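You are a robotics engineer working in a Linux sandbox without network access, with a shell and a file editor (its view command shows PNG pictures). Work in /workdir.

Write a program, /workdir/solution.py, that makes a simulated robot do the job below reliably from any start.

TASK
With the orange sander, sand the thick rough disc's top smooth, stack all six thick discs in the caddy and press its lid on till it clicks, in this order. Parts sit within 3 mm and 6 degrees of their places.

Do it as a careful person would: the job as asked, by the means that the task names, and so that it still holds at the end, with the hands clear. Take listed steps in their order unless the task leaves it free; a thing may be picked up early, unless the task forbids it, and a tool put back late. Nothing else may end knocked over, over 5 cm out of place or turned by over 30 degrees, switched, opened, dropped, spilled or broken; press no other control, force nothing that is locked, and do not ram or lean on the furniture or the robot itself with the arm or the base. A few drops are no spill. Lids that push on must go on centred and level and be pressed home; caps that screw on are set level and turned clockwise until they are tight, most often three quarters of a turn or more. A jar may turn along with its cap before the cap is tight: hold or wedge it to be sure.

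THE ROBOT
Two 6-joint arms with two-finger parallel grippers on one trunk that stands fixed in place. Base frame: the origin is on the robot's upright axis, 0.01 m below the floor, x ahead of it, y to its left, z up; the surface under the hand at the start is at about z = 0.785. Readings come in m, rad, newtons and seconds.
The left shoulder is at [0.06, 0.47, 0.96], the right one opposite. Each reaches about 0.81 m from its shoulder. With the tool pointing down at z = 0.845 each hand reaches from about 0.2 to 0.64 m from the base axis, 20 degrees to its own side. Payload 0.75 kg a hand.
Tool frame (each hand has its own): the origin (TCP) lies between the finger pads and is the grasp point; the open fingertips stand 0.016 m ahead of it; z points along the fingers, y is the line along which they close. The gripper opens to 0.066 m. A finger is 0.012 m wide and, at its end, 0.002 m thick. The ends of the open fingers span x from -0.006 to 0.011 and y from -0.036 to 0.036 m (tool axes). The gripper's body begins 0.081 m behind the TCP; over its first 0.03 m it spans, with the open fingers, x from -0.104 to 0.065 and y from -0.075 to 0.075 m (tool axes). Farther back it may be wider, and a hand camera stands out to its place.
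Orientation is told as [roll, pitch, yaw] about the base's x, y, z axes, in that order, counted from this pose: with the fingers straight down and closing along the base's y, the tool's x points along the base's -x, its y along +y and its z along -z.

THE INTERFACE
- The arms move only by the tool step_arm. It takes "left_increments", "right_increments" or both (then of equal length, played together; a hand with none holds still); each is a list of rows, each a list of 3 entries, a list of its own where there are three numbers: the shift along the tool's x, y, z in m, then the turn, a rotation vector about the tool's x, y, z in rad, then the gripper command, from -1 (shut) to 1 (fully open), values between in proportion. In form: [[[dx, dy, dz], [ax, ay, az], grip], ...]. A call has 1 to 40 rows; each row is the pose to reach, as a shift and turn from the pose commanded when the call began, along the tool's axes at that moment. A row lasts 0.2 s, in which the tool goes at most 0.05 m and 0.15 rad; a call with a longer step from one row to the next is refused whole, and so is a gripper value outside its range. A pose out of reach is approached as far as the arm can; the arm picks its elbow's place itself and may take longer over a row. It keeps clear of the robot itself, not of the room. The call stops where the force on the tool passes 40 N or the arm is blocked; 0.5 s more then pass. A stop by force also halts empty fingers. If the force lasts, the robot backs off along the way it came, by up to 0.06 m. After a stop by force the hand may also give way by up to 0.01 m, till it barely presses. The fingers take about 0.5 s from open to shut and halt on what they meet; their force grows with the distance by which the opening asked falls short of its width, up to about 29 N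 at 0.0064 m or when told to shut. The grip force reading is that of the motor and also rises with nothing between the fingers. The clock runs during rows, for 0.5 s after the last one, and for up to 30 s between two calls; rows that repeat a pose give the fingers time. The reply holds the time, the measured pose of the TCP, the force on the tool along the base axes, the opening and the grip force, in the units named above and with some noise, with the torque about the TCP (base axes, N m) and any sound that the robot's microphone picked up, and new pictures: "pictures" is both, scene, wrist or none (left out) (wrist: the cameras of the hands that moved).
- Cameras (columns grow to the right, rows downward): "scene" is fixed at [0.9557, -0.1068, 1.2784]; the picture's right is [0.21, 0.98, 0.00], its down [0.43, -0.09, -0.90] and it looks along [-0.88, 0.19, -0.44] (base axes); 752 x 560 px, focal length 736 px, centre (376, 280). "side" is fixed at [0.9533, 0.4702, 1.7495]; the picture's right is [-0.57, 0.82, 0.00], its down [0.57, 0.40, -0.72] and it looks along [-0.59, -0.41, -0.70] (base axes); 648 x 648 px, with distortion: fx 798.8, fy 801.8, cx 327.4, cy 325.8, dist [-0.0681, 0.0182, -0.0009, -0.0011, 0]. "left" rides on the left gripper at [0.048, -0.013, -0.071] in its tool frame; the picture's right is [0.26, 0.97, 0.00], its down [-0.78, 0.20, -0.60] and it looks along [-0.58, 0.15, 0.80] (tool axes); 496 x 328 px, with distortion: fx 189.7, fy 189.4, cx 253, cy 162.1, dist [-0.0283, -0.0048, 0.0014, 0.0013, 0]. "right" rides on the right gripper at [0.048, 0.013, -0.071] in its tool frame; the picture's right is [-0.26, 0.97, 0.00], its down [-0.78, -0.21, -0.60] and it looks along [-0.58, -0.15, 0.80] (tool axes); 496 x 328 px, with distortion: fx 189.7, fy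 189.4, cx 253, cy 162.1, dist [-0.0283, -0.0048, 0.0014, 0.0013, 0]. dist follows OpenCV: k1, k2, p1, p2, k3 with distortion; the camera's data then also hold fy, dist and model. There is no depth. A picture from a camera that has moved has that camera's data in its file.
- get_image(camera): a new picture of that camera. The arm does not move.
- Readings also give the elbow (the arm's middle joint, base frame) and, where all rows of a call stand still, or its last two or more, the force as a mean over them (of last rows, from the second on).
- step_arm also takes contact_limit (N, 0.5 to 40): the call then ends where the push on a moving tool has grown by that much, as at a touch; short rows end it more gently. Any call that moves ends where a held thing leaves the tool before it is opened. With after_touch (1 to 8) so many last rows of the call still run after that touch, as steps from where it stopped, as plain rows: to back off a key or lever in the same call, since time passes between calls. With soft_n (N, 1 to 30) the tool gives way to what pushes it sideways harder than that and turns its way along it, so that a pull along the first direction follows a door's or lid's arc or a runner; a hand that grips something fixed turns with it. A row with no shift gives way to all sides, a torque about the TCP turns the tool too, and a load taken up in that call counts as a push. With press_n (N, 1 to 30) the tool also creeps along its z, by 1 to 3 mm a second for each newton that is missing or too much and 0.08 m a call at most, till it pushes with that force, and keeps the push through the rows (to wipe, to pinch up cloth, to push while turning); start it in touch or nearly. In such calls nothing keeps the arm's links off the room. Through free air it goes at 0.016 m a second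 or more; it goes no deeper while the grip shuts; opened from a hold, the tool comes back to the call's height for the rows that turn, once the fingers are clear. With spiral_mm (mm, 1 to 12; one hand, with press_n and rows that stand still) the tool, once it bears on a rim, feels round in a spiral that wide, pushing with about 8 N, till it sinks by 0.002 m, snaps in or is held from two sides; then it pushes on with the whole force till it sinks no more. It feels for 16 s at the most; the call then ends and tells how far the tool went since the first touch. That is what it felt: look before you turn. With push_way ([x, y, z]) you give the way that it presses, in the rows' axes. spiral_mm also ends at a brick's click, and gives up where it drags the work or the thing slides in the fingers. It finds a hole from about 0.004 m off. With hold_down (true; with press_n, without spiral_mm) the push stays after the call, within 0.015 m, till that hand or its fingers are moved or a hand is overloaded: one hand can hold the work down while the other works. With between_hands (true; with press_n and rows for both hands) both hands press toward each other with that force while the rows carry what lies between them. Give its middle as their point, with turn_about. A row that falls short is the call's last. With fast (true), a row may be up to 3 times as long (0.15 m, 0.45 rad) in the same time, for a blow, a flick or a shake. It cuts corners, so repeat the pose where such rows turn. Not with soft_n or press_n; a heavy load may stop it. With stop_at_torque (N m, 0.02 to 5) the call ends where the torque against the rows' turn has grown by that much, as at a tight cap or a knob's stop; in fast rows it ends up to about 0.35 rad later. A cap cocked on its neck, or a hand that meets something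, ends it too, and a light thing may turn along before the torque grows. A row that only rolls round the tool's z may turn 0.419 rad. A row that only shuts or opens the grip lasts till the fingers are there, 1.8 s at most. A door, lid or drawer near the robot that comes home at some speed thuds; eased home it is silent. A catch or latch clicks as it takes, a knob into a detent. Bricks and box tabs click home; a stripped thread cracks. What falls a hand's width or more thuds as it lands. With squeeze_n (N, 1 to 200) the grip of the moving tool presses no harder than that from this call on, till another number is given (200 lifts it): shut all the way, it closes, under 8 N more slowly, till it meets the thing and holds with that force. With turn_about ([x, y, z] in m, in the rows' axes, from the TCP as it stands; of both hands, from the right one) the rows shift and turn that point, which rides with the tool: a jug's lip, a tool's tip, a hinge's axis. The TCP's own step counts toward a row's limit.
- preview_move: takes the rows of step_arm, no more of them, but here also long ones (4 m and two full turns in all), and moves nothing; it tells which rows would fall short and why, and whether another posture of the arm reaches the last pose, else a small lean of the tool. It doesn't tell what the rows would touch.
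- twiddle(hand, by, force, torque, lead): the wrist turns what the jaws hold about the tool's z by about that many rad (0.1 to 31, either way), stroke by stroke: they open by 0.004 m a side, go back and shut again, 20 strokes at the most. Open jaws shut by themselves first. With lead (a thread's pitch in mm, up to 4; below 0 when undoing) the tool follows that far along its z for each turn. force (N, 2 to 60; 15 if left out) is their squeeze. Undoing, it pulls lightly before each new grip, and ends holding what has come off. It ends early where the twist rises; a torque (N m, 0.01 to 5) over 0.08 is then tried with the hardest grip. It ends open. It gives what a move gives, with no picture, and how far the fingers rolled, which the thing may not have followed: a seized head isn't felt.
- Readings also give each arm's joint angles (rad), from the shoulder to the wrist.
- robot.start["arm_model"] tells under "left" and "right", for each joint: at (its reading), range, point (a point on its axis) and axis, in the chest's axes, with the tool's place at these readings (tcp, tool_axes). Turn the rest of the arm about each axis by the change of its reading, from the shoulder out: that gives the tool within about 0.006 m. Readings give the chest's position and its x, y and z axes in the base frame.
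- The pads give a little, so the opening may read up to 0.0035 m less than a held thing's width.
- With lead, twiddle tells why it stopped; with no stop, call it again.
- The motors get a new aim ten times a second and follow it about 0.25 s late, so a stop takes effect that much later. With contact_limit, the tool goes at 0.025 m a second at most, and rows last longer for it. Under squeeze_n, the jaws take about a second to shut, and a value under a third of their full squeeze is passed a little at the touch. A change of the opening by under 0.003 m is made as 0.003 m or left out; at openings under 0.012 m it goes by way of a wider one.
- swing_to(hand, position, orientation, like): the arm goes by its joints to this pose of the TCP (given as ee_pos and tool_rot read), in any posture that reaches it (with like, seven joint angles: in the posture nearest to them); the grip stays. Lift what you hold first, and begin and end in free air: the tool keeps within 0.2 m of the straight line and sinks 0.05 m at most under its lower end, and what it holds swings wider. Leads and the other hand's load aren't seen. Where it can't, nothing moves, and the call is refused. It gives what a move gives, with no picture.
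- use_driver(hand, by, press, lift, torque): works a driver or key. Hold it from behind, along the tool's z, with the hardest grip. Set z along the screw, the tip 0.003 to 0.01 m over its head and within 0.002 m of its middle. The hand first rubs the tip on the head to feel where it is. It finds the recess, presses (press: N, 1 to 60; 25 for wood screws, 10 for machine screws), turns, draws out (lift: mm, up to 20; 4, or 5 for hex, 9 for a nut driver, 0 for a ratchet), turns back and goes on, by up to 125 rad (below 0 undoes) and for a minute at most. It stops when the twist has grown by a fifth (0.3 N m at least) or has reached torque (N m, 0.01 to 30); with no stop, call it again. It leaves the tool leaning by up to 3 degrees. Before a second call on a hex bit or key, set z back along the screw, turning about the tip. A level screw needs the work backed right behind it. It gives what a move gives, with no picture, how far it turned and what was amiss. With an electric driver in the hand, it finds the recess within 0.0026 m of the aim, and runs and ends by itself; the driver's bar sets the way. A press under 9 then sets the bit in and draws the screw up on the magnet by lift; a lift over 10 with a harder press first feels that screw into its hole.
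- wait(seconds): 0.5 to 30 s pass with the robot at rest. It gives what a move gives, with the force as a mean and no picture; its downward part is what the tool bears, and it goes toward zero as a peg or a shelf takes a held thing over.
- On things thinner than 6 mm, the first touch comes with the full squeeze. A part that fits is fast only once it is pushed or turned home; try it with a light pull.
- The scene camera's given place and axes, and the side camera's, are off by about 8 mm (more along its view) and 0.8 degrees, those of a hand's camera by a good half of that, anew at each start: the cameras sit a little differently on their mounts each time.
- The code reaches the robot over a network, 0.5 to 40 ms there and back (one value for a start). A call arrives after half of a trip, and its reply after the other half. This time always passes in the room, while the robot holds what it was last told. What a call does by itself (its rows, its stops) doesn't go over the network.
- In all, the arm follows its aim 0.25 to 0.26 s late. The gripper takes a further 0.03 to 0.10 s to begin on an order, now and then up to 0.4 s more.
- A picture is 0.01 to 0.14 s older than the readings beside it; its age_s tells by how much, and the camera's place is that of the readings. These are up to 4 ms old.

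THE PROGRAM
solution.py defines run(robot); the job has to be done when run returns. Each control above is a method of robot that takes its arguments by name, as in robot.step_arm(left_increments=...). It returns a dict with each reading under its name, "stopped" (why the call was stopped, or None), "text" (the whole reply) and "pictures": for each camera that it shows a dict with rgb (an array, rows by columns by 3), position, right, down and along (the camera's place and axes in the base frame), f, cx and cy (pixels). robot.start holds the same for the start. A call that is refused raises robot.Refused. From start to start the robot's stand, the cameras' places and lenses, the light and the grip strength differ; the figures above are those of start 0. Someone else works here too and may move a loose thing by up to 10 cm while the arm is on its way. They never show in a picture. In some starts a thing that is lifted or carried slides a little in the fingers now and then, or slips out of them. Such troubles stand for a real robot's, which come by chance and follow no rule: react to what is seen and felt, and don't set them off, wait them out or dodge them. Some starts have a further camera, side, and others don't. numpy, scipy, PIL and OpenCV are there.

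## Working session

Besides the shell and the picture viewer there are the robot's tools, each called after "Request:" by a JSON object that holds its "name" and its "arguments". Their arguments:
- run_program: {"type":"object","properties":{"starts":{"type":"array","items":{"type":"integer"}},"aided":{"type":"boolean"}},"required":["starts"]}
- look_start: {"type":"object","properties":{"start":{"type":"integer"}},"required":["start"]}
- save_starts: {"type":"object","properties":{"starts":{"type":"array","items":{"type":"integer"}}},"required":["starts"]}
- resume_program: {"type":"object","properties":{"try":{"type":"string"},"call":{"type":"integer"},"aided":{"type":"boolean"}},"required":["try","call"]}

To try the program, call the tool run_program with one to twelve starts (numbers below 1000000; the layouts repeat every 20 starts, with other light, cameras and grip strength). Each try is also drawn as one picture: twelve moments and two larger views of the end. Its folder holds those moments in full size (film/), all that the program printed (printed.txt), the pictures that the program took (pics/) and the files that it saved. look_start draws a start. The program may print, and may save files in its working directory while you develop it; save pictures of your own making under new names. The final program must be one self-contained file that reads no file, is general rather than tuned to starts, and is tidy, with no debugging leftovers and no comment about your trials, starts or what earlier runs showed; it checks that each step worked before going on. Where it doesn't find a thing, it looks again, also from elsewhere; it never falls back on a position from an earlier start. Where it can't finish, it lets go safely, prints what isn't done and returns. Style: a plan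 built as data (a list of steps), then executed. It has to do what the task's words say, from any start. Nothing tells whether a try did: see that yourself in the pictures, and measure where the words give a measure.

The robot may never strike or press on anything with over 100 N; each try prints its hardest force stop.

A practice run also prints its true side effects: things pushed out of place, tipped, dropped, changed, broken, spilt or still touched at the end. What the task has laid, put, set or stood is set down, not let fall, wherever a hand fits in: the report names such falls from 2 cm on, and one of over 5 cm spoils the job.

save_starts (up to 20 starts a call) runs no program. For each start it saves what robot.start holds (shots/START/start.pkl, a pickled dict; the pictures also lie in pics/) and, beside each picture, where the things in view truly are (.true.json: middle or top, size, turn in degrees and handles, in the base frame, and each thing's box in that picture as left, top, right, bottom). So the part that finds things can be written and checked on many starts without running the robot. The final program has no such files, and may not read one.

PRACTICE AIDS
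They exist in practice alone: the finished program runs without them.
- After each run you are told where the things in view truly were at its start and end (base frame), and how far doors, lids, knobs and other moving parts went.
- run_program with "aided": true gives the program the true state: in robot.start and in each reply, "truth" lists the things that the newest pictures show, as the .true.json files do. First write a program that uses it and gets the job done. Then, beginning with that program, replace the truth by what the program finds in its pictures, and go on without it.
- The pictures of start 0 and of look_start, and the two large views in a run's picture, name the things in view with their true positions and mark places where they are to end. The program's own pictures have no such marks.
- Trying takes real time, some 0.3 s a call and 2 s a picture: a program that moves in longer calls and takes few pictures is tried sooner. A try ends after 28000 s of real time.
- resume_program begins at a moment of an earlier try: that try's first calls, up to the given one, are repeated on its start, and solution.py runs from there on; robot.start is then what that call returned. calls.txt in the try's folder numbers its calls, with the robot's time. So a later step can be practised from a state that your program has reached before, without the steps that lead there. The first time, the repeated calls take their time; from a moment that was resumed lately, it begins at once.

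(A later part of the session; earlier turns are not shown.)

```bash
cd /workdir && wc -l src/*.py && cat src/a_geom.py src/b_vision.py
```

```text
  214 src/a_geom.py
  226 src/b_vision.py
  175 src/c_bench.py
  243 src/d_hand.py
  374 src/e_job.py
 1232 total
import itertools
from collections import namedtuple

import cv2
import numpy as np
from scipy.spatial.transform import Rotation


class Trouble(Exception):
    """A step could not be done."""


# --------------------------------------------------------------------------
# Poses: 4 x 4 matrices, lengths in millimetres
# --------------------------------------------------------------------------

UP = np.array([0.0, 0.0, 1.0])
inv = np.linalg.inv
norm = np.linalg.norm


def turn(vector):
    return Rotation.from_rotvec(vector).as_matrix()


def turn_of(matrix):
    return Rotation.from_matrix(matrix[:3, :3]).as_rotvec()


def pose(place=(0, 0, 0), axes=np.eye(3)):
    result = np.eye(4)
    result[:3, :3], result[:3, 3] = axes, place
    return result


def carry(frame, points):
    return np.asarray(points, float) @ frame[:3, :3].T + frame[:3, 3]


def nudged(frame, step):
    """The frame after a shift and a turn along its own axes."""
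    return frame @ pose(step[:3], turn(step[3:]))


def step_between(first, second):
    relative = inv(first) @ second
    return np.r_[relative[:3, 3], turn_of(relative)]


def shifted(frame, by):
    return pose(by) @ frame


def slant(frame):
    """Angle between the frame's z axis and the vertical, in degrees."""
    return np.degrees(np.arccos(np.clip(frame[2, 2], -1, 1)))


def heading(frame):
    return np.arctan2(frame[1, 0], frame[0, 0])


# --------------------------------------------------------------------------
# Solids: they give points on their edges and tell where rays enter them
# --------------------------------------------------------------------------

NOTHING, GREY, WOOD, PALE, BLACK = range(5)


def line(start, end, spacing=2.5):
    """Points along a straight edge, and the piece of edge that each stands for."""
    start, end = np.array(start, float), np.array(end, float)
    count = max(1, round(norm(end - start) / spacing))
    piece = (end - start) / count
    return start + np.outer(np.arange(count) + 0.5, piece), np.tile(piece, (count, 1))


def arc(x, y, z, radius, first=0.0, last=2 * np.pi):
    count = max(6, round(radius * (last - first) / 2.0))
    piece = (last - first) / count
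    angle = first + piece * (np.arange(count) + 0.5)
    cos, sin = radius * np.cos(angle), radius * np.sin(angle)
    return np.c_[x + cos, y + sin, z + 0 * cos], piece * np.c_[-sin, cos, 0 * cos]


def cross_tube(origin, rays, radius):
    """Where rays enter and leave an endless upright tube (nan if they miss it)."""
    a = np.maximum(rays[:, 0] ** 2 + rays[:, 1] ** 2, 1e-12)
    b = rays[:, :2] @ origin[:2]
    square = b * b - a * (origin[:2] @ origin[:2] - radius ** 2)
    root = np.sqrt(np.where(square > 0, square, np.nan))
    return (-b - root) / a, (-b + root) / a


def cross_slab(start, rays, low, high):
    rays = np.where(np.abs(rays) < 1e-9, 1e-9, rays)
    a, b = (low - start) / rays, (high - start) / rays
    return np.minimum(a, b), np.maximum(a, b)


def flank_angles(eye, radius):
    """Where an upright tube's outline lies, seen from the eye."""
    far = norm(eye[:2])
    if far <= radius:
        return []
    return [np.arctan2(eye[1], eye[0]) + side * np.arccos(radius / far) for side in (-1, 1)]


class Cylinder:
    def __init__(self, radius, low, high, x=0.0, y=0.0, top=WOOD):
        self.radius, self.low, self.high, self.top = radius, low, high, top
        self.foot = np.array([x, y, 0.0])

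    def edges(self, eye):
        found = [arc(*self.foot[:2], z, self.radius) for z in (self.low, self.high)]
        for angle in flank_angles(eye - self.foot, self.radius):
            at = self.foot + self.radius * np.array([np.cos(angle), np.sin(angle), 0])
            found.append(line(at + self.low * UP, at + self.high * UP))
        return found

    def hit(self, eye, rays):
        side_in, side_out = cross_tube(eye - self.foot, rays, self.radius)
        face_in, face_out = cross_slab(eye[2], rays[:, 2], self.low, self.high)
        enter = np.maximum(side_in, face_in)
        met = (enter < np.minimum(side_out, face_out)) & (enter > 0)
        return np.where(met, enter, np.inf), np.where(face_in > side_in, self.top, WOOD)


class Box:
    def __init__(self, low, high, top=WOOD, sides=WOOD, spacing=3.0):
        self.low, self.high = np.array(low, float), np.array(high, float)
        self.top, self.sides = top, sides
        corners = list(itertools.product(*zip(low, high)))
        self.lines = [line(a, b, spacing) for a, b in itertools.combinations(corners, 2)
                      if np.count_nonzero(np.subtract(a, b)) == 1]

    def edges(self, eye):
        return self.lines

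    def hit(self, eye, rays):
        (x0, x1), (y0, y1), (z0, z1) = (cross_slab(eye[i], rays[:, i], self.low[i], self.high[i]) for i in range(3))
        enter = np.maximum(np.maximum(x0, y0), z0)
        met = (enter < np.minimum(np.minimum(x1, y1), z1)) & (enter > 0)
        return np.where(met, enter, np.inf), np.where(enter == z0, self.top, self.sides)


class SlottedTube:
    """An upright tube with two slots that face along x."""

    def __init__(self, inner, outer, low, high, half_slot):
        self.inner, self.outer, self.low, self.high, self.half_slot = inner, outer, low, high, half_slot

    def edges(self, eye):
        found = []
        for first in (self.half_slot, np.pi + self.half_slot):
            last = first + np.pi - 2 * self.half_slot
            for radius in (self.inner, self.outer):
                found.append(arc(0, 0, self.high, radius, first, last))
                found += [self.upright(radius, angle) for angle in (first, last)]
        return found + [self.upright(self.outer, angle) for angle in flank_angles(eye, self.outer)]

    def upright(self, radius, angle):
        x, y = radius * np.cos(angle), radius * np.sin(angle)
        return line((x, y, self.low), (x, y, self.high))

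    def hit(self, eye, rays):
        face_in, face_out = cross_slab(eye[2], rays[:, 2], self.low, self.high)
        outer_in, outer_out = cross_tube(eye, rays, self.outer)
        inner_in, inner_out = cross_tube(eye, rays, self.inner)
        nearest = np.full(len(rays), np.inf)
        for wall in (-1, 1):
            enter, leave = np.maximum(face_in, outer_in), np.minimum(face_out, outer_out)
            for end in (-1, 1):
                inward = np.array([end * np.sin(self.half_slot), wall * np.cos(self.half_slot), 0])
                end_in, end_out = cross_slab(eye @ inward, rays @ inward, 0, 1e4)
                enter, leave = np.maximum(enter, end_in), np.minimum(leave, end_out)
            enter = np.where((inner_in < enter) & (enter < inner_out), inner_out, enter)
            nearest = np.minimum(nearest, np.where((enter < leave) & (enter > 0), enter, np.inf))
        return nearest, WOOD


class Finger:
    """A tapering finger in the tool frame, with the jaws shut."""

    TIP_Z, TIP_X, TIP_Y = 16.0, (-1.7, 8.0), (0.0, 2.3)
    BACK_EDGE, FACE_EDGE = (0.204, 0.432), (-0.363, 0.101)

    def __init__(self, side):
        self.mirror = np.array([1.0, side, 1.0])

    def edges(self, eye):
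        far, near = (np.array([x, self.TIP_Y[0], self.TIP_Z]) for x in self.TIP_X)
        back = np.array([self.TIP_X[1], self.TIP_Y[1], self.TIP_Z])
        along_back, along_face = np.r_[self.BACK_EDGE, -1], np.r_[self.FACE_EDGE, -1]
        ends = np.array([(near - [1, 0, 0], far + [1, 0, 0]),
                         (back + 40 * along_back, back + 2 * along_back),
                         (far + 2 * along_face, far + 50 * along_face)]) * self.mirror
        return [line(*pair[::int(self.mirror[1])], 1.0) for pair in ends]

    def hit(self, eye, rays):
        """The finger is taken a little larger than it is."""
        eye, rays = eye * self.mirror - self.TIP_Z * UP, rays * self.mirror
        faces = [((0, 0, 1), 0.8), ((0, 0, -1), 95),
                 ((1, 0, self.BACK_EDGE[0] + 0.02), self.TIP_X[1] + 0.8),
                 ((-1, 0, 0.02 - self.FACE_EDGE[0]), 0.8 - self.TIP_X[0]),
                 ((0, 1, self.BACK_EDGE[1] + 0.04), self.TIP_Y[1] + 0.8),
                 ((0, -1, 0.02 - self.FACE_EDGE[1]), 0.8 - self.TIP_Y[0])]
        enter, leave = np.zeros(len(rays)), np.full(len(rays), np.inf)
        for outward, limit in faces:
            face_in, face_out = cross_slab(eye @ outward, rays @ outward, -1e4, limit)
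            enter, leave = np.maximum(enter, face_in), np.minimum(leave, face_out)
        return np.where(enter < leave, enter, np.inf), BLACK


# --------------------------------------------------------------------------
# Pictures: the solids' edges are matched to the edges that a camera sees
# --------------------------------------------------------------------------

BRIGHTNESS, WARMTH = 0, 1
BORNE_OUT = 0.6


class Part:
    """A rigid thing and where it is believed to be, in the board's frame."""

    def __init__(self, name, solids, place=(0, 0, 0)):
        self.name, self.solids, self.pose = name, solids, pose(place)


def cast(parts, eye, rays):
    """For each ray: the distance to what it meets first, its look and the part's number."""
    depth = np.full(len(rays), np.inf)
    look, owner = np.full(len(rays), NOTHING), np.full(len(rays), -1)
    for number, part in enumerate(parts):
        own_eye, own_rays = carry(inv(part.pose), eye), rays @ part.pose[:3, :3]
        for solid in part.solids:
            distance, surface = solid.hit(own_eye, own_rays)
            nearer = distance < depth
            depth = np.where(nearer, distance, depth)
            look, owner = np.where(nearer, surface, look), np.where(nearer, number, owner)
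    return depth, look, owner


class Outline:
    """Points on visible edges, each in the frame of its part."""

    def __init__(self, parts, owner, points, pieces, channel):
        self.parts, self.owner, self.points, self.pieces, self.channel = parts, owner, points, pieces, channel

    def only(self, keep):
        return Outline(self.parts, self.owner[keep], self.points[keep], self.pieces[keep], self.channel[keep])

    def of(self, part):
        return self.owner == self.parts.index(part)

    def placed(self):
        frames = np.array([part.pose for part in self.parts])[self.owner]
        return (np.einsum("nij,nj->ni", frames[:, :3, :3], self.points) + frames[:, :3, 3],
                np.einsum("nij,nj->ni", frames[:, :3, :3], self.pieces))


class View:
    """One picture, its camera's pose in the board's frame, and the parts that it may show."""

    def __init__(self, picture, camera_pose, parts=()):
        self.pose, self.parts = camera_pose, parts
        self.rgb = np.asarray(picture["rgb"], np.float32)
        self.size = np.array(self.rgb.shape[1::-1])
        self.focal = np.array([picture["f"], picture.get("fy", picture["f"])], float)
        self.centre = np.array([picture["cx"], picture["cy"]], float) - 0.5
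        self.lens = np.array(picture.get("dist", np.zeros(5)), float)
        red, green, blue = cv2.split(cv2.GaussianBlur(self.rgb, (0, 0), 0.7))
        self.channels = [0.5 * red + 0.4 * green + 0.1 * blue, 2 * (red - blue)]
        self.level = np.percentile(self.channels[BRIGHTNESS][::4, ::4], 85)

    def project(self, points):
        own = carry(inv(self.pose), points)
        flat = np.clip(own[..., :2] / np.maximum(own[..., 2:], 1e-3), -1.7, 1.7)
        x, y = flat[..., 0], flat[..., 1]
        k1, k2, p1, p2, k3 = self.lens
        r2 = np.minimum(x * x + y * y, 3.5)
        swell = 1 + r2 * (k1 + r2 * (k2 + r2 * k3))
        bent = np.stack([x * swell + 2 * p1 * x * y + p2 * (r2 + 2 * x * x),
                         y * swell + 2 * p2 * x * y + p1 * (r2 + 2 * y * y)], -1)
        return bent * self.focal + self.centre

    def within(self, pixels, margin=4):
        return np.all((pixels > margin) & (pixels < self.size - 1 - margin), -1)

    def across(self, points, pieces):
        """Pixels of edge points, the way across the edge, the edge pieces' length in pixels,
        and how far a shift of each point moves its edge."""
        pixels = self.project(points)
        rates = np.stack([self.project(points + 0.1 * axis) - pixels for axis in np.eye(3)], -1) / 0.1
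        along = np.einsum("nij,nj->ni", rates, pieces)
        length = np.maximum(norm(along, axis=1), 1e-9)
        normals = np.c_[along[:, 1], -along[:, 0]] / length[:, None]
        return pixels, normals, length, np.einsum("ni,nij->nj", normals, rates)

    def sample(self, image, pixels):
        return cv2.remap(image, pixels.astype(np.float32), None, cv2.INTER_LINEAR, borderMode=cv2.BORDER_REPLICATE)

    def outline(self, chosen):
        """These parts' edges that should show clearly, turned so that their channel falls across them."""
        eye, parts = self.pose[:3, 3], self.parts
        found = [(np.full(len(points), parts.index(part)), points, pieces)
                 for part in chosen for solid in part.solids
                 for points, pieces in solid.edges(carry(inv(part.pose), eye))]
        owner, points, pieces = (np.concatenate(column) for column in zip(*found))
        edges = Outline(parts, owner, points, pieces, 0 * owner)
        edges = edges.only(self.within(self.project(edges.placed()[0])))
        points, pieces = edges.placed()
        rates = self.across(points, pieces)[3]
        one_pixel = rates / np.maximum(np.sum(rates ** 2, 1, keepdims=True), 1e-9)
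        rays = np.concatenate([points + side * one_pixel - eye for side in (-2.2, -0.2, 0.2, 2.2)])
        depth, look, owner = (values.reshape(4, -1) for values in cast(parts, eye, rays))
        on_edge = (owner == edges.owner) & (np.abs(depth - 1) * norm(points - eye, axis=1) < 5)
        clear = (on_edge[1] | on_edge[2]) & (look[0] == look[1]) & (look[2] == look[3]) & (look[1] != look[2])
        foremost = np.maximum(look[1], look[2])
        edges.channel = np.where(foremost == WOOD, WARMTH, BRIGHTNESS)
        edges.pieces = edges.pieces * np.where(look[1] > look[2], 1, -1)[:, None]
        pale_behind = np.any((look[1:3] == PALE) & ~on_edge[1:3], 0)
        return edges.only(clear & (foremost != BLACK) & ~pale_behind)

    def contrast(self, pixels, normals, channel, reach):
        """How steeply each point's channel falls, every half pixel across its edge."""
        offsets = np.arange(-reach - 1, reach + 1.01, 0.5)
        spots = pixels[:, None] + offsets[:, None] * normals[:, None]
        along = np.c_[-normals[:, 1], normals[:, 0]][:, None]
        profiles = [sum(self.sample(image, spots + side * along) for side in (-1, 0, 1)) / 3 for image in self.channels]
        profile = np.choose(channel[:, None], profiles)
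        light = 0.3 * self.level + 0.35 * (profiles[BRIGHTNESS][:, :-4] + profiles[BRIGHTNESS][:, 4:])
        return (profile[:, :-4] - profile[:, 4:]) / light

    def match(self, pixels, normals, channel, reach):
        """How far across each edge the picture's edge lies, and how clear it is (0 to 1)."""
        fall = self.contrast(pixels, normals, channel, reach)
        offsets = np.arange(-reach, reach + 0.01, 0.5)[1:-1]
        before, here, after = fall[:, :-2], fall[:, 1:-1], fall[:, 2:]
        merit = np.where((here >= before) & (here > after), here, 0) / (1 + (2 * offsets / reach) ** 2)
        best = np.arange(len(fall)), merit.argmax(1)
        bend = np.minimum(before[best] - 2 * here[best] + after[best], -1e-6)
        found = offsets[best[1]] + np.clip(0.25 * (before[best] - after[best]) / bend, -0.5, 0.5)
        return found, np.clip((here[best] - 0.04) / 0.12, 0, 1) * (merit[best] > 0)

    def leverage(self, edges, movers):
        """How a nudge of each mover (this view or a part) moves the edges in the picture."""
        points, pieces = edges.placed()
        pixels, normals, length, rates = self.across(points, pieces)
        blocks = []
        for mover in movers:
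            own_rates = rates @ mover.pose[:3, :3]
            block = np.c_[own_rates, np.cross(carry(inv(mover.pose), points), own_rates)]
            blocks.append(-block if mover is self else block * edges.of(mover)[:, None])
        return pixels, normals, np.minimum(length / 3, 1), np.hstack(blocks)

    def search(self, edges, mover, spread, reach):
        """Moves the mover to where its edges fit best; spread's columns span the likely nudges."""
        if len(edges.owner) < 8:
            return
        pixels, normals, weight, lever = self.leverage(edges, [mover])
        fall = np.clip(self.contrast(pixels, normals, edges.channel, reach) / 0.35, 0, 1).astype(np.float32)
        lever, rows = lever @ spread, np.arange(len(fall))
        draws = np.random.default_rng(0).normal(size=(1200, spread.shape[1]))
        seeds = np.zeros((1, spread.shape[1]))
        for scale, blur in ((1.0, 5.0), (0.4, 3.0), (0.15, 1.5)):
            soft = cv2.GaussianBlur(fall, (0, 1), blur) * weight[:, None]
            tries = np.vstack([seeds, np.resize(seeds, draws.shape) + scale * draws])
            columns = np.clip(np.rint(2 * (tries @ lever.T + reach)).astype(int), 0, fall.shape[1] - 1)
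            merit = soft[rows, columns].sum(1) / (1 + 0.01 * np.sum(tries ** 2, 1))
            seeds = tries[np.argsort(-merit)[:12]]
        mover.pose = nudged(mover.pose, spread @ seeds[0])

    def refine(self, edges, beliefs, reaches=(5, 3, 2)):
        """Fits the poses of the movers in beliefs, a dict of (expected pose, spread of nudges)."""
        if len(edges.owner) < 8:
            return
        movers = list(beliefs)
        stiffness = np.zeros((6 * len(movers),) * 2)
        for i, (_, spread) in enumerate(beliefs.values()):
            stiffness[6 * i:6 * i + 6, 6 * i:6 * i + 6] = inv(spread @ spread.T)
        for reach in reaches:
            pixels, normals, weight, lever = self.leverage(edges, movers)
            found, clear = self.match(pixels, normals, edges.channel, reach)
            pull = np.concatenate([step_between(mover.pose, beliefs[mover][0]) for mover in movers])
            step = np.zeros(len(pull))
            for tolerance in (reach / 2, reach / 3, reach / 4, reach / 4):
                trust = weight * clear / (1 + ((found - lever @ step) / tolerance) ** 2) ** 1.5
                step = np.linalg.solve(lever.T * trust @ lever + stiffness, lever.T * trust @ found + stiffness @ pull)
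            for i, mover in enumerate(movers):
                mover.pose = nudged(mover.pose, step[6 * i:6 * i + 6])

    def support(self, edges):
        """The share of these edges that the picture bears out."""
        if len(edges.owner) < 8:
            return 0.0
        pixels, normals, length, _ = self.across(*edges.placed())
        found, clear = self.match(pixels, normals, edges.channel, 3)
        return np.average((np.abs(found) < 1.2) & (clear > 0.3), weights=np.minimum(length, 3))

    def fit(self, part, spread, reach=14):
        """Moves the part to where the picture shows it, if that is near. Gives the share of edges borne out."""
        expected = part.pose
        self.search(self.outline([part]), part, spread, reach)
        edges = self.outline([part])
        self.refine(edges, {part: (expected, spread)})
        support = self.support(edges)
        if support < BORNE_OUT:
            part.pose = expected
        return support

    def warm(self, points):
        """How much warmer in colour than the board the picture is at these points."""
        def tint(places):
            colour = self.sample(blurred, self.project(places)[None])[0]
            return (colour[:, 0] - colour[:, 2]) / (colour[:, 0] + colour[:, 2] + 0.2 * self.level)

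        blurred, eye = cv2.GaussianBlur(self.rgb, (0, 0), 1.5), self.pose[:3, 3]
        board = grid(np.arange(-150, 40, 10), np.arange(-230, 240, 10))
        board = board[self.within(self.project(board)) & (cast(self.parts, eye, board - eye)[1] == GREY)]
        return tint(points) - (np.median(tint(board)) if len(board) else 0)


def grid(xs, ys, z=0.0):
    return np.array([(x, y, z) for x in xs for y in ys], float)


def stated_pose(picture):
    """The camera's pose in the base frame, as the robot states it."""
    axes = np.array([picture["right"], picture["down"], picture["along"]]).T
    return pose(1000 * np.array(picture["position"]), Rotation.from_matrix(axes).as_matrix())


def spread_of(shift, degrees, pivot=(0, 0, 0)):
    """Likely nudges of a frame: shifts, and turns about a pivot."""
    spread = np.diag(np.r_[np.broadcast_to(shift, 3), np.radians(np.broadcast_to(degrees, 3))])
    spread[:3, 3:] = np.cross(pivot, spread[3:, 3:].T).T
    return spread
```

```bash
cd /workdir && cat src/c_bench.py src/d_hand.py
```

```text
# --------------------------------------------------------------------------
# The sanding board. Its frame: the origin on its top under the middle of the
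# rails, x away from the robot, y along the rails, z up
# --------------------------------------------------------------------------

SURFACE_GUESS = 800.0
DISC_RADIUS, DISC_HEIGHT = 25.0, 6.0
RAIL_SEATS = [np.array([0.0, y, 8.0]) for y in (160, 80, 0, -80, -160)]
ROUGH_SEAT = np.array([-100.0, -35.0, 12.0])
CADDY_SEAT = np.array([-100.0, 105.0, 0.0])
LID_SEAT = np.array([-100.0, 200.0, 0.0])
SANDER_SEAT = np.array([-100.0, -175.0, 0.0])
CADDY_FLOOR, CADDY_HEIGHT = 5.0, 48.0
LID_PLUG = 6.0
TABLE = -18.0
WARM, FOUND = 0.06, 0.72
LEVEL = spread_of((2.5, 2.5, 0.05), (0.05, 0.05, 3))
TUMBLED = spread_of((3, 3, 2), 5)


def on_board(points):
    return (np.abs(points[..., 0] + 58) < 108) & (np.abs(points[..., 1]) < 248)


def pegs(seat, offset, height):
    return [Cylinder(3.8, 0.5, height, seat[0] + x, seat[1] + y) for x in (-offset, offset) for y in (-offset, offset)]


def pale_rounds(view, height):
    """Where the picture shows disc-sized bright rounds, were they level at that height."""
    camera = np.array([[view.focal[0], 0, view.centre[0]], [0, view.focal[1], view.centre[1]], [0, 0, 1]])
    bright = view.channels[BRIGHTNESS] * (view.channels[WARMTH] > 0.15 * view.channels[BRIGHTNESS])
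    eye, found = view.pose[:3, 3], []
    for level in np.linspace(0.35, 0.9, 12) * np.percentile(bright, 99.8):
        for contour in cv2.findContours((bright > level).astype(np.uint8), cv2.RETR_LIST, cv2.CHAIN_APPROX_NONE)[0]:
            if not 40 < len(contour) < 600:
                continue
            flat = cv2.undistortPoints(contour.astype(np.float32), camera, view.lens)[:, 0]
            rays = np.c_[flat, np.ones(len(flat))] @ view.pose[:3, :3].T
            if rays[:, 2].max() > -0.1:
                continue
            rim = eye[:2] + rays[:, :2] * (height - eye[2]) / rays[:, 2:]
            middle = np.linalg.lstsq(np.c_[2 * rim, np.ones(len(rim))], np.sum(rim ** 2, 1), rcond=None)[0][:2]
            radii = norm(rim - middle, axis=1)
            is_new = all(norm(middle - other) > 15 for other in found)
            if is_new and abs(radii.mean() - DISC_RADIUS) < 5 and radii.std() < 1.8:
                found.append(middle)
    return np.reshape(found, (-1, 2))


class Thing(Part):
    """A loose part: its size, its width between the fingers and the height at which the tips take it."""

    def __init__(self, name, solids, seat, size, width, hold):
        super().__init__(name, solids, seat)
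        self.seat, self.size, self.width, self.hold = seat, size, width, hold
        self.play = LEVEL

    def lies_at(self, place):
        return norm(self.pose[:3, 3] - place) < 3 and slant(self.pose) < 6


class Bench:
    """The board and everything on it."""

    def __init__(self):
        self.frame = None
        self.first_view = None
        self.board = Part("board", [
            Box((-157.6, -239.7, -18), (41.7, 239.7, -0.6), GREY, NOTHING, spacing=6.0),
            Box((-16.9, -199.7, 0), (-11.1, 199.7, 7.8)), Box((11.1, -199.7, 0), (16.9, 199.7, 7.8)),
            Cylinder(19.7, 0, 12, *ROUGH_SEAT[:2]), *pegs(ROUGH_SEAT, 20.85, 15.0), *pegs(CADDY_SEAT, 24.4, 6.6)])
        disc = dict(solids=[Cylinder(24.8, 0.3, 5.9, top=PALE)], size=(50, 50, 6), width=50, hold=-3)
        block = [Box((-x, -y, 1), (x, y, z)) for x, y, z in ((24.8, 40.4, 28.5), (22.8, 42.4, 28.5), (22.8, 40.4, 30.5))]
        caddy = [Cylinder(29.8, 0.5, 4.7), SlottedTube(26.5, 29.7, 4.7, 47.8, np.radians(33))]
        lid = [Cylinder(25.5, 1.5, 6.6), Cylinder(29.9, 6.6, 10.1), Cylinder(9.7, 10.1, 26)]
        self.rough = Thing("the rough disc", seat=ROUGH_SEAT, **disc)
        self.sanded = [Thing(f"sanded disc {i + 1}", seat=seat, **disc) for i, seat in enumerate(RAIL_SEATS)]
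        self.discs = self.sanded + [self.rough]
        self.sander = Thing("the sander", block, SANDER_SEAT, size=(52, 85, 31), width=51, hold=18)
        self.caddy = Thing("the caddy", caddy, CADDY_SEAT, size=(60, 60, 48), width=60, hold=2)
        self.lid = Thing("the lid", lid, LID_SEAT, size=(60, 60, 27), width=20, hold=12.5)
        self.things = [self.sander, self.caddy, self.lid, *self.discs]
        self.parts = [self.board, *self.things]

    def frames_shown(self, view):
        """Poses of the board in the base frame that would put its discs on the rounds in the picture."""
        eye = view.pose[:3, 3]
        rounds = (pale_rounds(view, SURFACE_GUESS) - eye[:2]) @ [1, 1j]
        seats = np.array([disc.pose[:2, 3] for disc in self.discs]) @ [1, 1j]
        found = {}
        for a, b in itertools.permutations(rounds, 2):
            for i, j in itertools.combinations(range(len(RAIL_SEATS)), 2):
                factor = (b - a) / (seats[j] - seats[i])
                gaps = np.abs((a + factor * (seats - seats[i]))[:, None] - rounds)
                pairs = tuple(np.where(gaps.min(1) < 18, gaps.argmin(1), -1))
                if abs(abs(factor) - 1) < 0.2 and pairs.count(-1) <= 2 and j - i > found.get(pairs, (0,))[0]:
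                    origin = a - factor * seats[i]
                    top = eye + np.array([origin.real, origin.imag, SURFACE_GUESS - eye[2]]) / abs(factor)
                    found[pairs] = j - i, pose(top - (RAIL_SEATS[0][2] + DISC_HEIGHT) * UP, turn(np.angle(factor) * UP))
        return [found[pairs][1] for pairs in sorted(found, key=lambda pairs: pairs.count(-1))[:6]]

    def find(self, picture):
        """Looks for the board. Tells whether it was found."""
        stated = stated_pose(picture)
        view = View(picture, stated, self.parts)
        for frame in self.frames_shown(view):
            view.pose = guess = inv(frame) @ stated
            spread = spread_of((3, 3, 8), 1.0, inv(guess)[:3, 3])
            view.search(view.outline(self.parts), view, spread, 20)
            edges = view.outline(self.parts)
            view.refine(edges, {view: (guess, spread)}, (8, 5, 3, 2))
            if view.support(edges) > 0.7:
                frame = stated @ inv(view.pose)
                self.frame = pose(frame[:3, 3], turn(heading(frame) * UP))
                self.first_view = view
                return True
        return False

    def heights(self, points, without):
        """The height of the topmost surface at each of the points' places."""
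        eye = 1e6 * UP
        depth = cast([part for part in self.parts if part is not without], eye, points * [1, 1, 0] - eye)[0]
        return np.maximum(eye[2] * (1 - depth), TABLE)

    def has_room(self, thing, place):
        """Whether the board is bare round this place."""
        patch = grid(np.linspace(-34, 34, 20), np.linspace(-0.5, 0.5, 20) * (thing.size[1] + 10))
        return self.heights(place + patch, thing).max() < 1

    def free_spots(self, thing):
        return [spot for spot in grid((-115, -70), (35, -100, -175, 190)) if self.has_room(thing, spot)]

    def headroom(self, without=None):
        """A height that is clear of everything on the board."""
        return 12 + max(thing.pose[2, 3] + thing.size[2] + thing.size[1] / 2 * norm(thing.pose[:2, 2])
                        for thing in self.things if thing is not without)

    def strays(self, view, thing):
        """Places where the picture shows wood that no other part accounts for."""
        xs, ys = np.arange(-230, 170, 3.0), np.arange(-320, 320, 3.0)
        points, eye = grid(xs, ys, 10.0), view.pose[:3, 3]
        look = cast([part for part in view.parts if part is not thing], eye, points - eye)[1]
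        stray = view.within(view.project(points)) & (look <= GREY) & (view.warm(points) > WARM)
        share = cv2.blur(stray.reshape(len(xs), -1).astype(np.float32), (15, 15)).ravel()
        share *= np.where(on_board(points), 1.0, 0.5)
        found = []
        while share.max() > 0.12 and len(found) < 5:
            found.append(points[share.argmax()])
            share[norm(points - found[-1], axis=1) < 35] = 0
        return found

    def was_bare(self, place):
        """Whether the first picture showed this place beside the board with no wood on it."""
        patch = place + grid((-10, 0, 10), (-10, 0, 10))
        view = self.first_view
        return view.within(view.project(patch)).all() and np.median(view.warm(patch)) < WARM

    def seek(self, view, thing):
        """Looks for the thing all over the picture. Tells whether it was found."""
        best, best_support = thing.pose, FOUND
        headings = heading(best) + np.radians([0, 30, -30, 60, -60, 90] if thing is self.sander else [0])
        for place, angle in itertools.product(self.strays(view, thing), headings):
            under = self.heights(place + grid((-14, 0, 14), (-14, 0, 14)), thing)
            thing.pose = pose((*place[:2], np.percentile(under, 70)), turn(angle * UP))
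            view.search(view.outline([thing]), thing, spread_of((8, 8, 2), (3, 3, 10)), 40)
            support = view.fit(thing, TUMBLED)
            if support > best_support and (on_board(thing.pose[:3, 3]) or self.was_bare(thing.pose[:3, 3])):
                best, best_support = thing.pose, support
            if best_support > 0.9:
                break
        thing.pose, thing.play = best, TUMBLED
        return best_support > FOUND


# --------------------------------------------------------------------------
# The arms
# --------------------------------------------------------------------------

FINGERS_DOWN = np.diag([-1.0, 1.0, -1.0])
TIPS = pose((3.0, 0.0, Finger.TIP_Z))
WIDE_OPEN = 66.0
JOINTS = [0, 1, 3, 4, 5, 6]
JOINT_STIFFNESS = 2.0e5


class Linkage:
    """An arm's kinematics in the base frame."""

    def __init__(self, start, side):
        model = start["arm_model"][side]
        chest = pose(1000 * np.array(start["chest position"]))
        self.zero = np.array(model["at"])[JOINTS]
        self.points = carry(chest, 1000 * np.array(model["point"])[JOINTS])
        self.axes = np.array([axis / norm(axis) for axis in np.array(model["axis"])[JOINTS]])
        tool_axes = Rotation.from_matrix(np.transpose(model["tool_axes"])).as_matrix()
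        self.tool = chest @ pose(1000 * np.array(model["tcp"]), tool_axes)
        self.shoulder, elbow, wrist = self.points[[1, 2, 4]]
        self.length = norm(elbow - self.shoulder) + norm(wrist - elbow)
        self.wrist = carry(inv(self.tool), wrist)

    def forward(self, joints):
        """The tool's pose, and its rate of change with each joint."""
        moved, points, axes = np.eye(4), [], []
        for point, axis, rotation in zip(self.points, self.axes, turn(self.axes * (joints - self.zero)[:, None])):
            points.append(carry(moved, point))
            axes.append(moved[:3, :3] @ axis)
            moved = moved @ pose(point - rotation @ point, rotation)
        tool = moved @ self.tool
        return tool, np.c_[np.cross(axes, tool[:3, 3] - points), axes].T

    def inverse(self, goal, joints):
        for _ in range(20):
            tool, rates = self.forward(joints)
            miss = np.r_[goal[:3, 3] - tool[:3, 3], turn_of(goal @ inv(tool))]
            step = np.linalg.solve(rates.T @ rates + 1e-4 * np.eye(6), rates.T @ miss)
            joints = joints + step / max(1, np.abs(step).max() / 0.25)
            if norm(step) < 1e-4:
                break
        return joints

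    def stretch(self, tool):
        """The way from the shoulder to the wrist."""
        return carry(tool, self.wrist) - self.shoulder

    def in_reach(self, tool):
        stretch = self.stretch(tool)
        return shifted(tool, stretch * min(0, (self.length - 5) / norm(stretch) - 1))

    def give(self, joints):
        """How far each joint has to be aimed past its place for the tool to push down with a newton."""
        return -self.forward(joints)[1][2] / JOINT_STIFFNESS

    def friction_lag(self, tool):
        """How far each joint stays behind its aim (rad), going backward and going forward."""
        out = norm(self.stretch(tool)[:2]) / 1000
        return np.array([[-3, -8 - 78 * out, -12.5, -3, -5.5, -3.5], [4, 15 - 42 * out, 2, 3, 5, 4]]) / 1000


class Hand:
    """Moves a pair of fingertips in the board's frame. The hand's camera tells where they truly are."""

    def __init__(self, robot, side, bench):
        self.robot, self.side, self.bench = robot, side, bench
        self.outward = 1 if side == "left" else -1
        self.linkage = Linkage(robot.start, side)
        self.heard = ""
        self.read(robot.start)
        self.mount = inv(self.reading) @ stated_pose(robot.start["pictures"][side])
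        self.fingers = [Part("finger", [Finger(-1)]), Part("finger", [Finger(1)])]
        self.aim, self.aim_known = self.reading, False
        self.forward = np.zeros(6, bool)
        self.extra_lag = np.zeros((2, 6))
        self.place_error, self.turn_error = np.zeros(3), np.eye(3)
        self.rest = pose((300, 400 * self.outward, 1050), self.axes())
        self.jaws = WIDE_OPEN
        self.held, self.grip = None, np.eye(4)

    def read(self, reply):
        self.reply = reply
        axes = Rotation.from_euler("xyz", reply[self.side + "_tool_rot"]).as_matrix() @ FINGERS_DOWN
        self.reading = pose(1000 * np.array(reply[self.side + "_ee_pos"]), axes)
        self.joints = self.linkage.inverse(self.reading, np.array(reply[self.side + "_joint angles"])[JOINTS])
        self.opening = 1000 * reply[self.side + "_opening"]
        self.force = np.array(reply[self.side + "_wrist_force"])
        self.heard += str(reply.get("heard") or "")

    @property
    def tips(self):
        stated = inv(self.bench.frame) @ self.reading @ TIPS
        return pose(stated[:3, 3] + self.place_error, self.turn_error @ stated[:3, :3])

    def reading_for(self, tips):
        return self.bench.frame @ pose(tips[:3, 3] - self.place_error, self.turn_error.T @ tips[:3, :3]) @ inv(TIPS)

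    def axes(self, lean=0.0, twist=0.0):
        """Fingers down and closing across the rails, the wrist leaning (degrees) to the arm's own side."""
        return turn((twist - self.outward * np.pi / 2) * UP) @ turn([0, -np.radians(lean), 0]) @ FINGERS_DOWN

    def spare_reach(self, tips):
        return self.linkage.length - norm(self.linkage.stretch(self.reading_for(tips)))

    def swing(self, tool):
        """Goes to a pose in the base frame, after which the arm's aim is known exactly."""
        angles = Rotation.from_matrix(tool[:3, :3] @ FINGERS_DOWN).as_euler("xyz")
        self.read(self.robot.swing_to(hand=self.side, position=(tool[:3, 3] / 1000).tolist(),
                                      orientation=angles.tolist(), like=list(self.reply[self.side + "_joint angles"])))
        self.aim, self.aim_known = tool, True

    def lift(self, height):
        """Goes straight up to this height, and makes sure of the arm's aim."""
        self.play([self.linkage.in_reach(shifted(self.aim, up * UP)) for up in np.linspace(0, max(0, height - self.tips[2, 3]), 5)])
        if not self.aim_known:
            self.swing(self.linkage.in_reach(shifted(self.reading, 15 * UP)))

    def play(self, aims, picture=False, **options):
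        """Sends aims in the base frame as rows. Tells whether they ran to their end."""
        steps, last = [], self.aim
        for aim in aims:
            step = step_between(last, aim)
            count = int(max(norm(step[:3]) / 48, norm(step[3:]) / 0.145)) + 1
            steps += [nudged(last, step * (i + 1) / count) for i in range(count)]
            last = aim
        while steps:
            batch, steps = steps[:40], steps[40:]
            rows = [[(step[:3] / 1000).tolist(), step[3:].tolist(), 2 * self.jaws / WIDE_OPEN - 1]
                    for step in (step_between(self.aim, aim).round(6) for aim in batch)]
            options["pictures"] = "wrist" if picture and not steps else "none"
            self.read(self.robot.step_arm(**{self.side + "_increments": rows}, **options))
            self.aim = batch[-1]
            if self.reply["stopped"]:
                self.aim, self.aim_known = self.reading, False
                return False
        return True

    def follow(self, path, settle=1, free=True, push=0.0, **options):
        """Leads the tips through the poses, each joint aimed ahead by as much as its friction holds it back."""
        goal = expected = self.joints
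        aim = self.linkage.inverse(self.aim, self.joints)
        aims, moved, columns = [], np.zeros(6, bool), np.arange(6)
        for tips, newtons in zip(path, np.broadcast_to(push, len(path))):
            tool = self.linkage.in_reach(self.reading_for(tips))
            goal = self.linkage.inverse(tool, goal)
            moving = np.abs(goal - expected) > np.where((goal > expected) == self.forward, 0.0003, 0.001)
            self.forward = np.where(moving, goal > expected, self.forward)
            lag = (self.linkage.friction_lag(tool) + self.extra_lag)[1 * self.forward, columns]
            expected, aim = np.where(moving, goal, expected), np.where(moving, goal + lag, aim)
            moved |= moving
            aims.append(self.linkage.forward(aim + newtons * self.linkage.give(goal))[0])
        finished = self.play(aims + aims[-1:] * settle, **options)
        if finished and free:
            self.extra_lag[1 * self.forward, columns] += 0.35 * moved * np.clip(expected - self.joints, -0.012, 0.012)
        return finished

    def way(self, *corners, pace=35.0):
        """Poses along straight lines from the tips through the corners, at most pace apart."""
        path = [self.tips]
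        for corner in corners:
            start, step = path[-1], step_between(path[-1], corner)
            count = int(max(norm(step[:3]) / pace, norm(step[3:]) / 0.12)) + 1
            path += [nudged(start, step * (i + 1) / count) for i in range(count)]
        return path[1:]

    def go(self, *corners, pace=35.0, **options):
        return self.follow(self.way(*corners, pace=pace), **options)

    def set_jaws(self, opening, **options):
        self.jaws = opening
        self.play([self.aim] * 3, **options)

    def picture(self):
        if self.side not in (self.reply.get("pictures") or {}):
            self.reply = {**self.reply, "pictures": self.robot.get_image(camera=self.side)["pictures"]}
        return self.reply["pictures"][self.side]

    def calibrate(self):
        """Finds how the camera sits on the hand from the fingers' outlines at several openings."""
        views, edges = [], []
        for number, opening in enumerate((WIDE_OPEN, 20.0, 44.0)):
            self.set_jaws(opening, picture=True)
            views.append(View(self.picture(), self.mount))
            edges += [(points + [0, side * self.opening / 2, 0], pieces, np.full(len(points), number))
                      for side in (-1, 1) for points, pieces in Finger(side).edges(None)]
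        self.jaws = WIDE_OPEN
        points, pieces, channel = (np.concatenate(column) for column in zip(*edges))
        edges = Outline([Part("fingers", [])], 0 * channel, points, pieces, channel)
        view, spread = views[0], spread_of((4, 4, 7), 0.4)
        view.channels = [each.channels[BRIGHTNESS] for each in views]
        view.search(edges, view, spread, 45)
        view.search(edges, view, 0.4 * spread, 20)
        view.refine(edges, {view: (self.mount, spread)}, (8, 5, 3, 2))
        if view.support(edges) < 0.5:
            return False
        self.mount = view.pose
        return True

    def put_in_view(self, view):
        """Moves the fingers and what they hold along with the camera."""
        tool = view.pose @ inv(self.mount)
        for side, finger in zip((-1, 1), self.fingers):
            finger.pose = tool @ pose((0, side * self.opening / 2, 0))
        if self.held:
            self.held.pose = tool @ TIPS @ self.grip

    def scenery(self, view):
        self.put_in_view(view)
        return view.outline([part for part in self.bench.parts if part is not self.held])

    def look(self):
        """Corrects the belief about the hand's pose from its camera; gives the view, or None."""
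        expected = self.tips @ inv(TIPS) @ self.mount
        view = View(self.picture(), expected, self.bench.parts + self.fingers)
        pivot = (inv(self.mount) @ TIPS)[:3, 3]
        loose = spread_of(10, 3, pivot)
        best, best_support = expected, 0.0
        for scales in ((0.2,), (0.6, 0.2), (1.0, 0.5, 0.2)):
            view.pose = expected
            for scale in scales:
                edges = self.scenery(view)
                view.search(edges, view, scale * loose, round(10 + 45 * scale))
            view.refine(edges, {view: (expected, loose)}, (6, 4))
            edges = self.scenery(view)
            view.refine(edges, {view: (expected, loose)}, (4, 3, 2))
            support = view.support(edges)
            if support > best_support + 0.03:
                best, best_support = view.pose, support
            if best_support > 0.75:
                break
        if best_support < 0.5:
            return None
        view.pose = best
        self.put_in_view(view)
        seen, believed = view.pose @ inv(self.mount) @ TIPS, self.tips
        self.place_error = self.place_error + seen[:3, 3] - believed[:3, 3]
        self.turn_error = turn(turn_of(seen[:3, :3] @ believed[:3, :3].T @ self.turn_error))
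        return view
```

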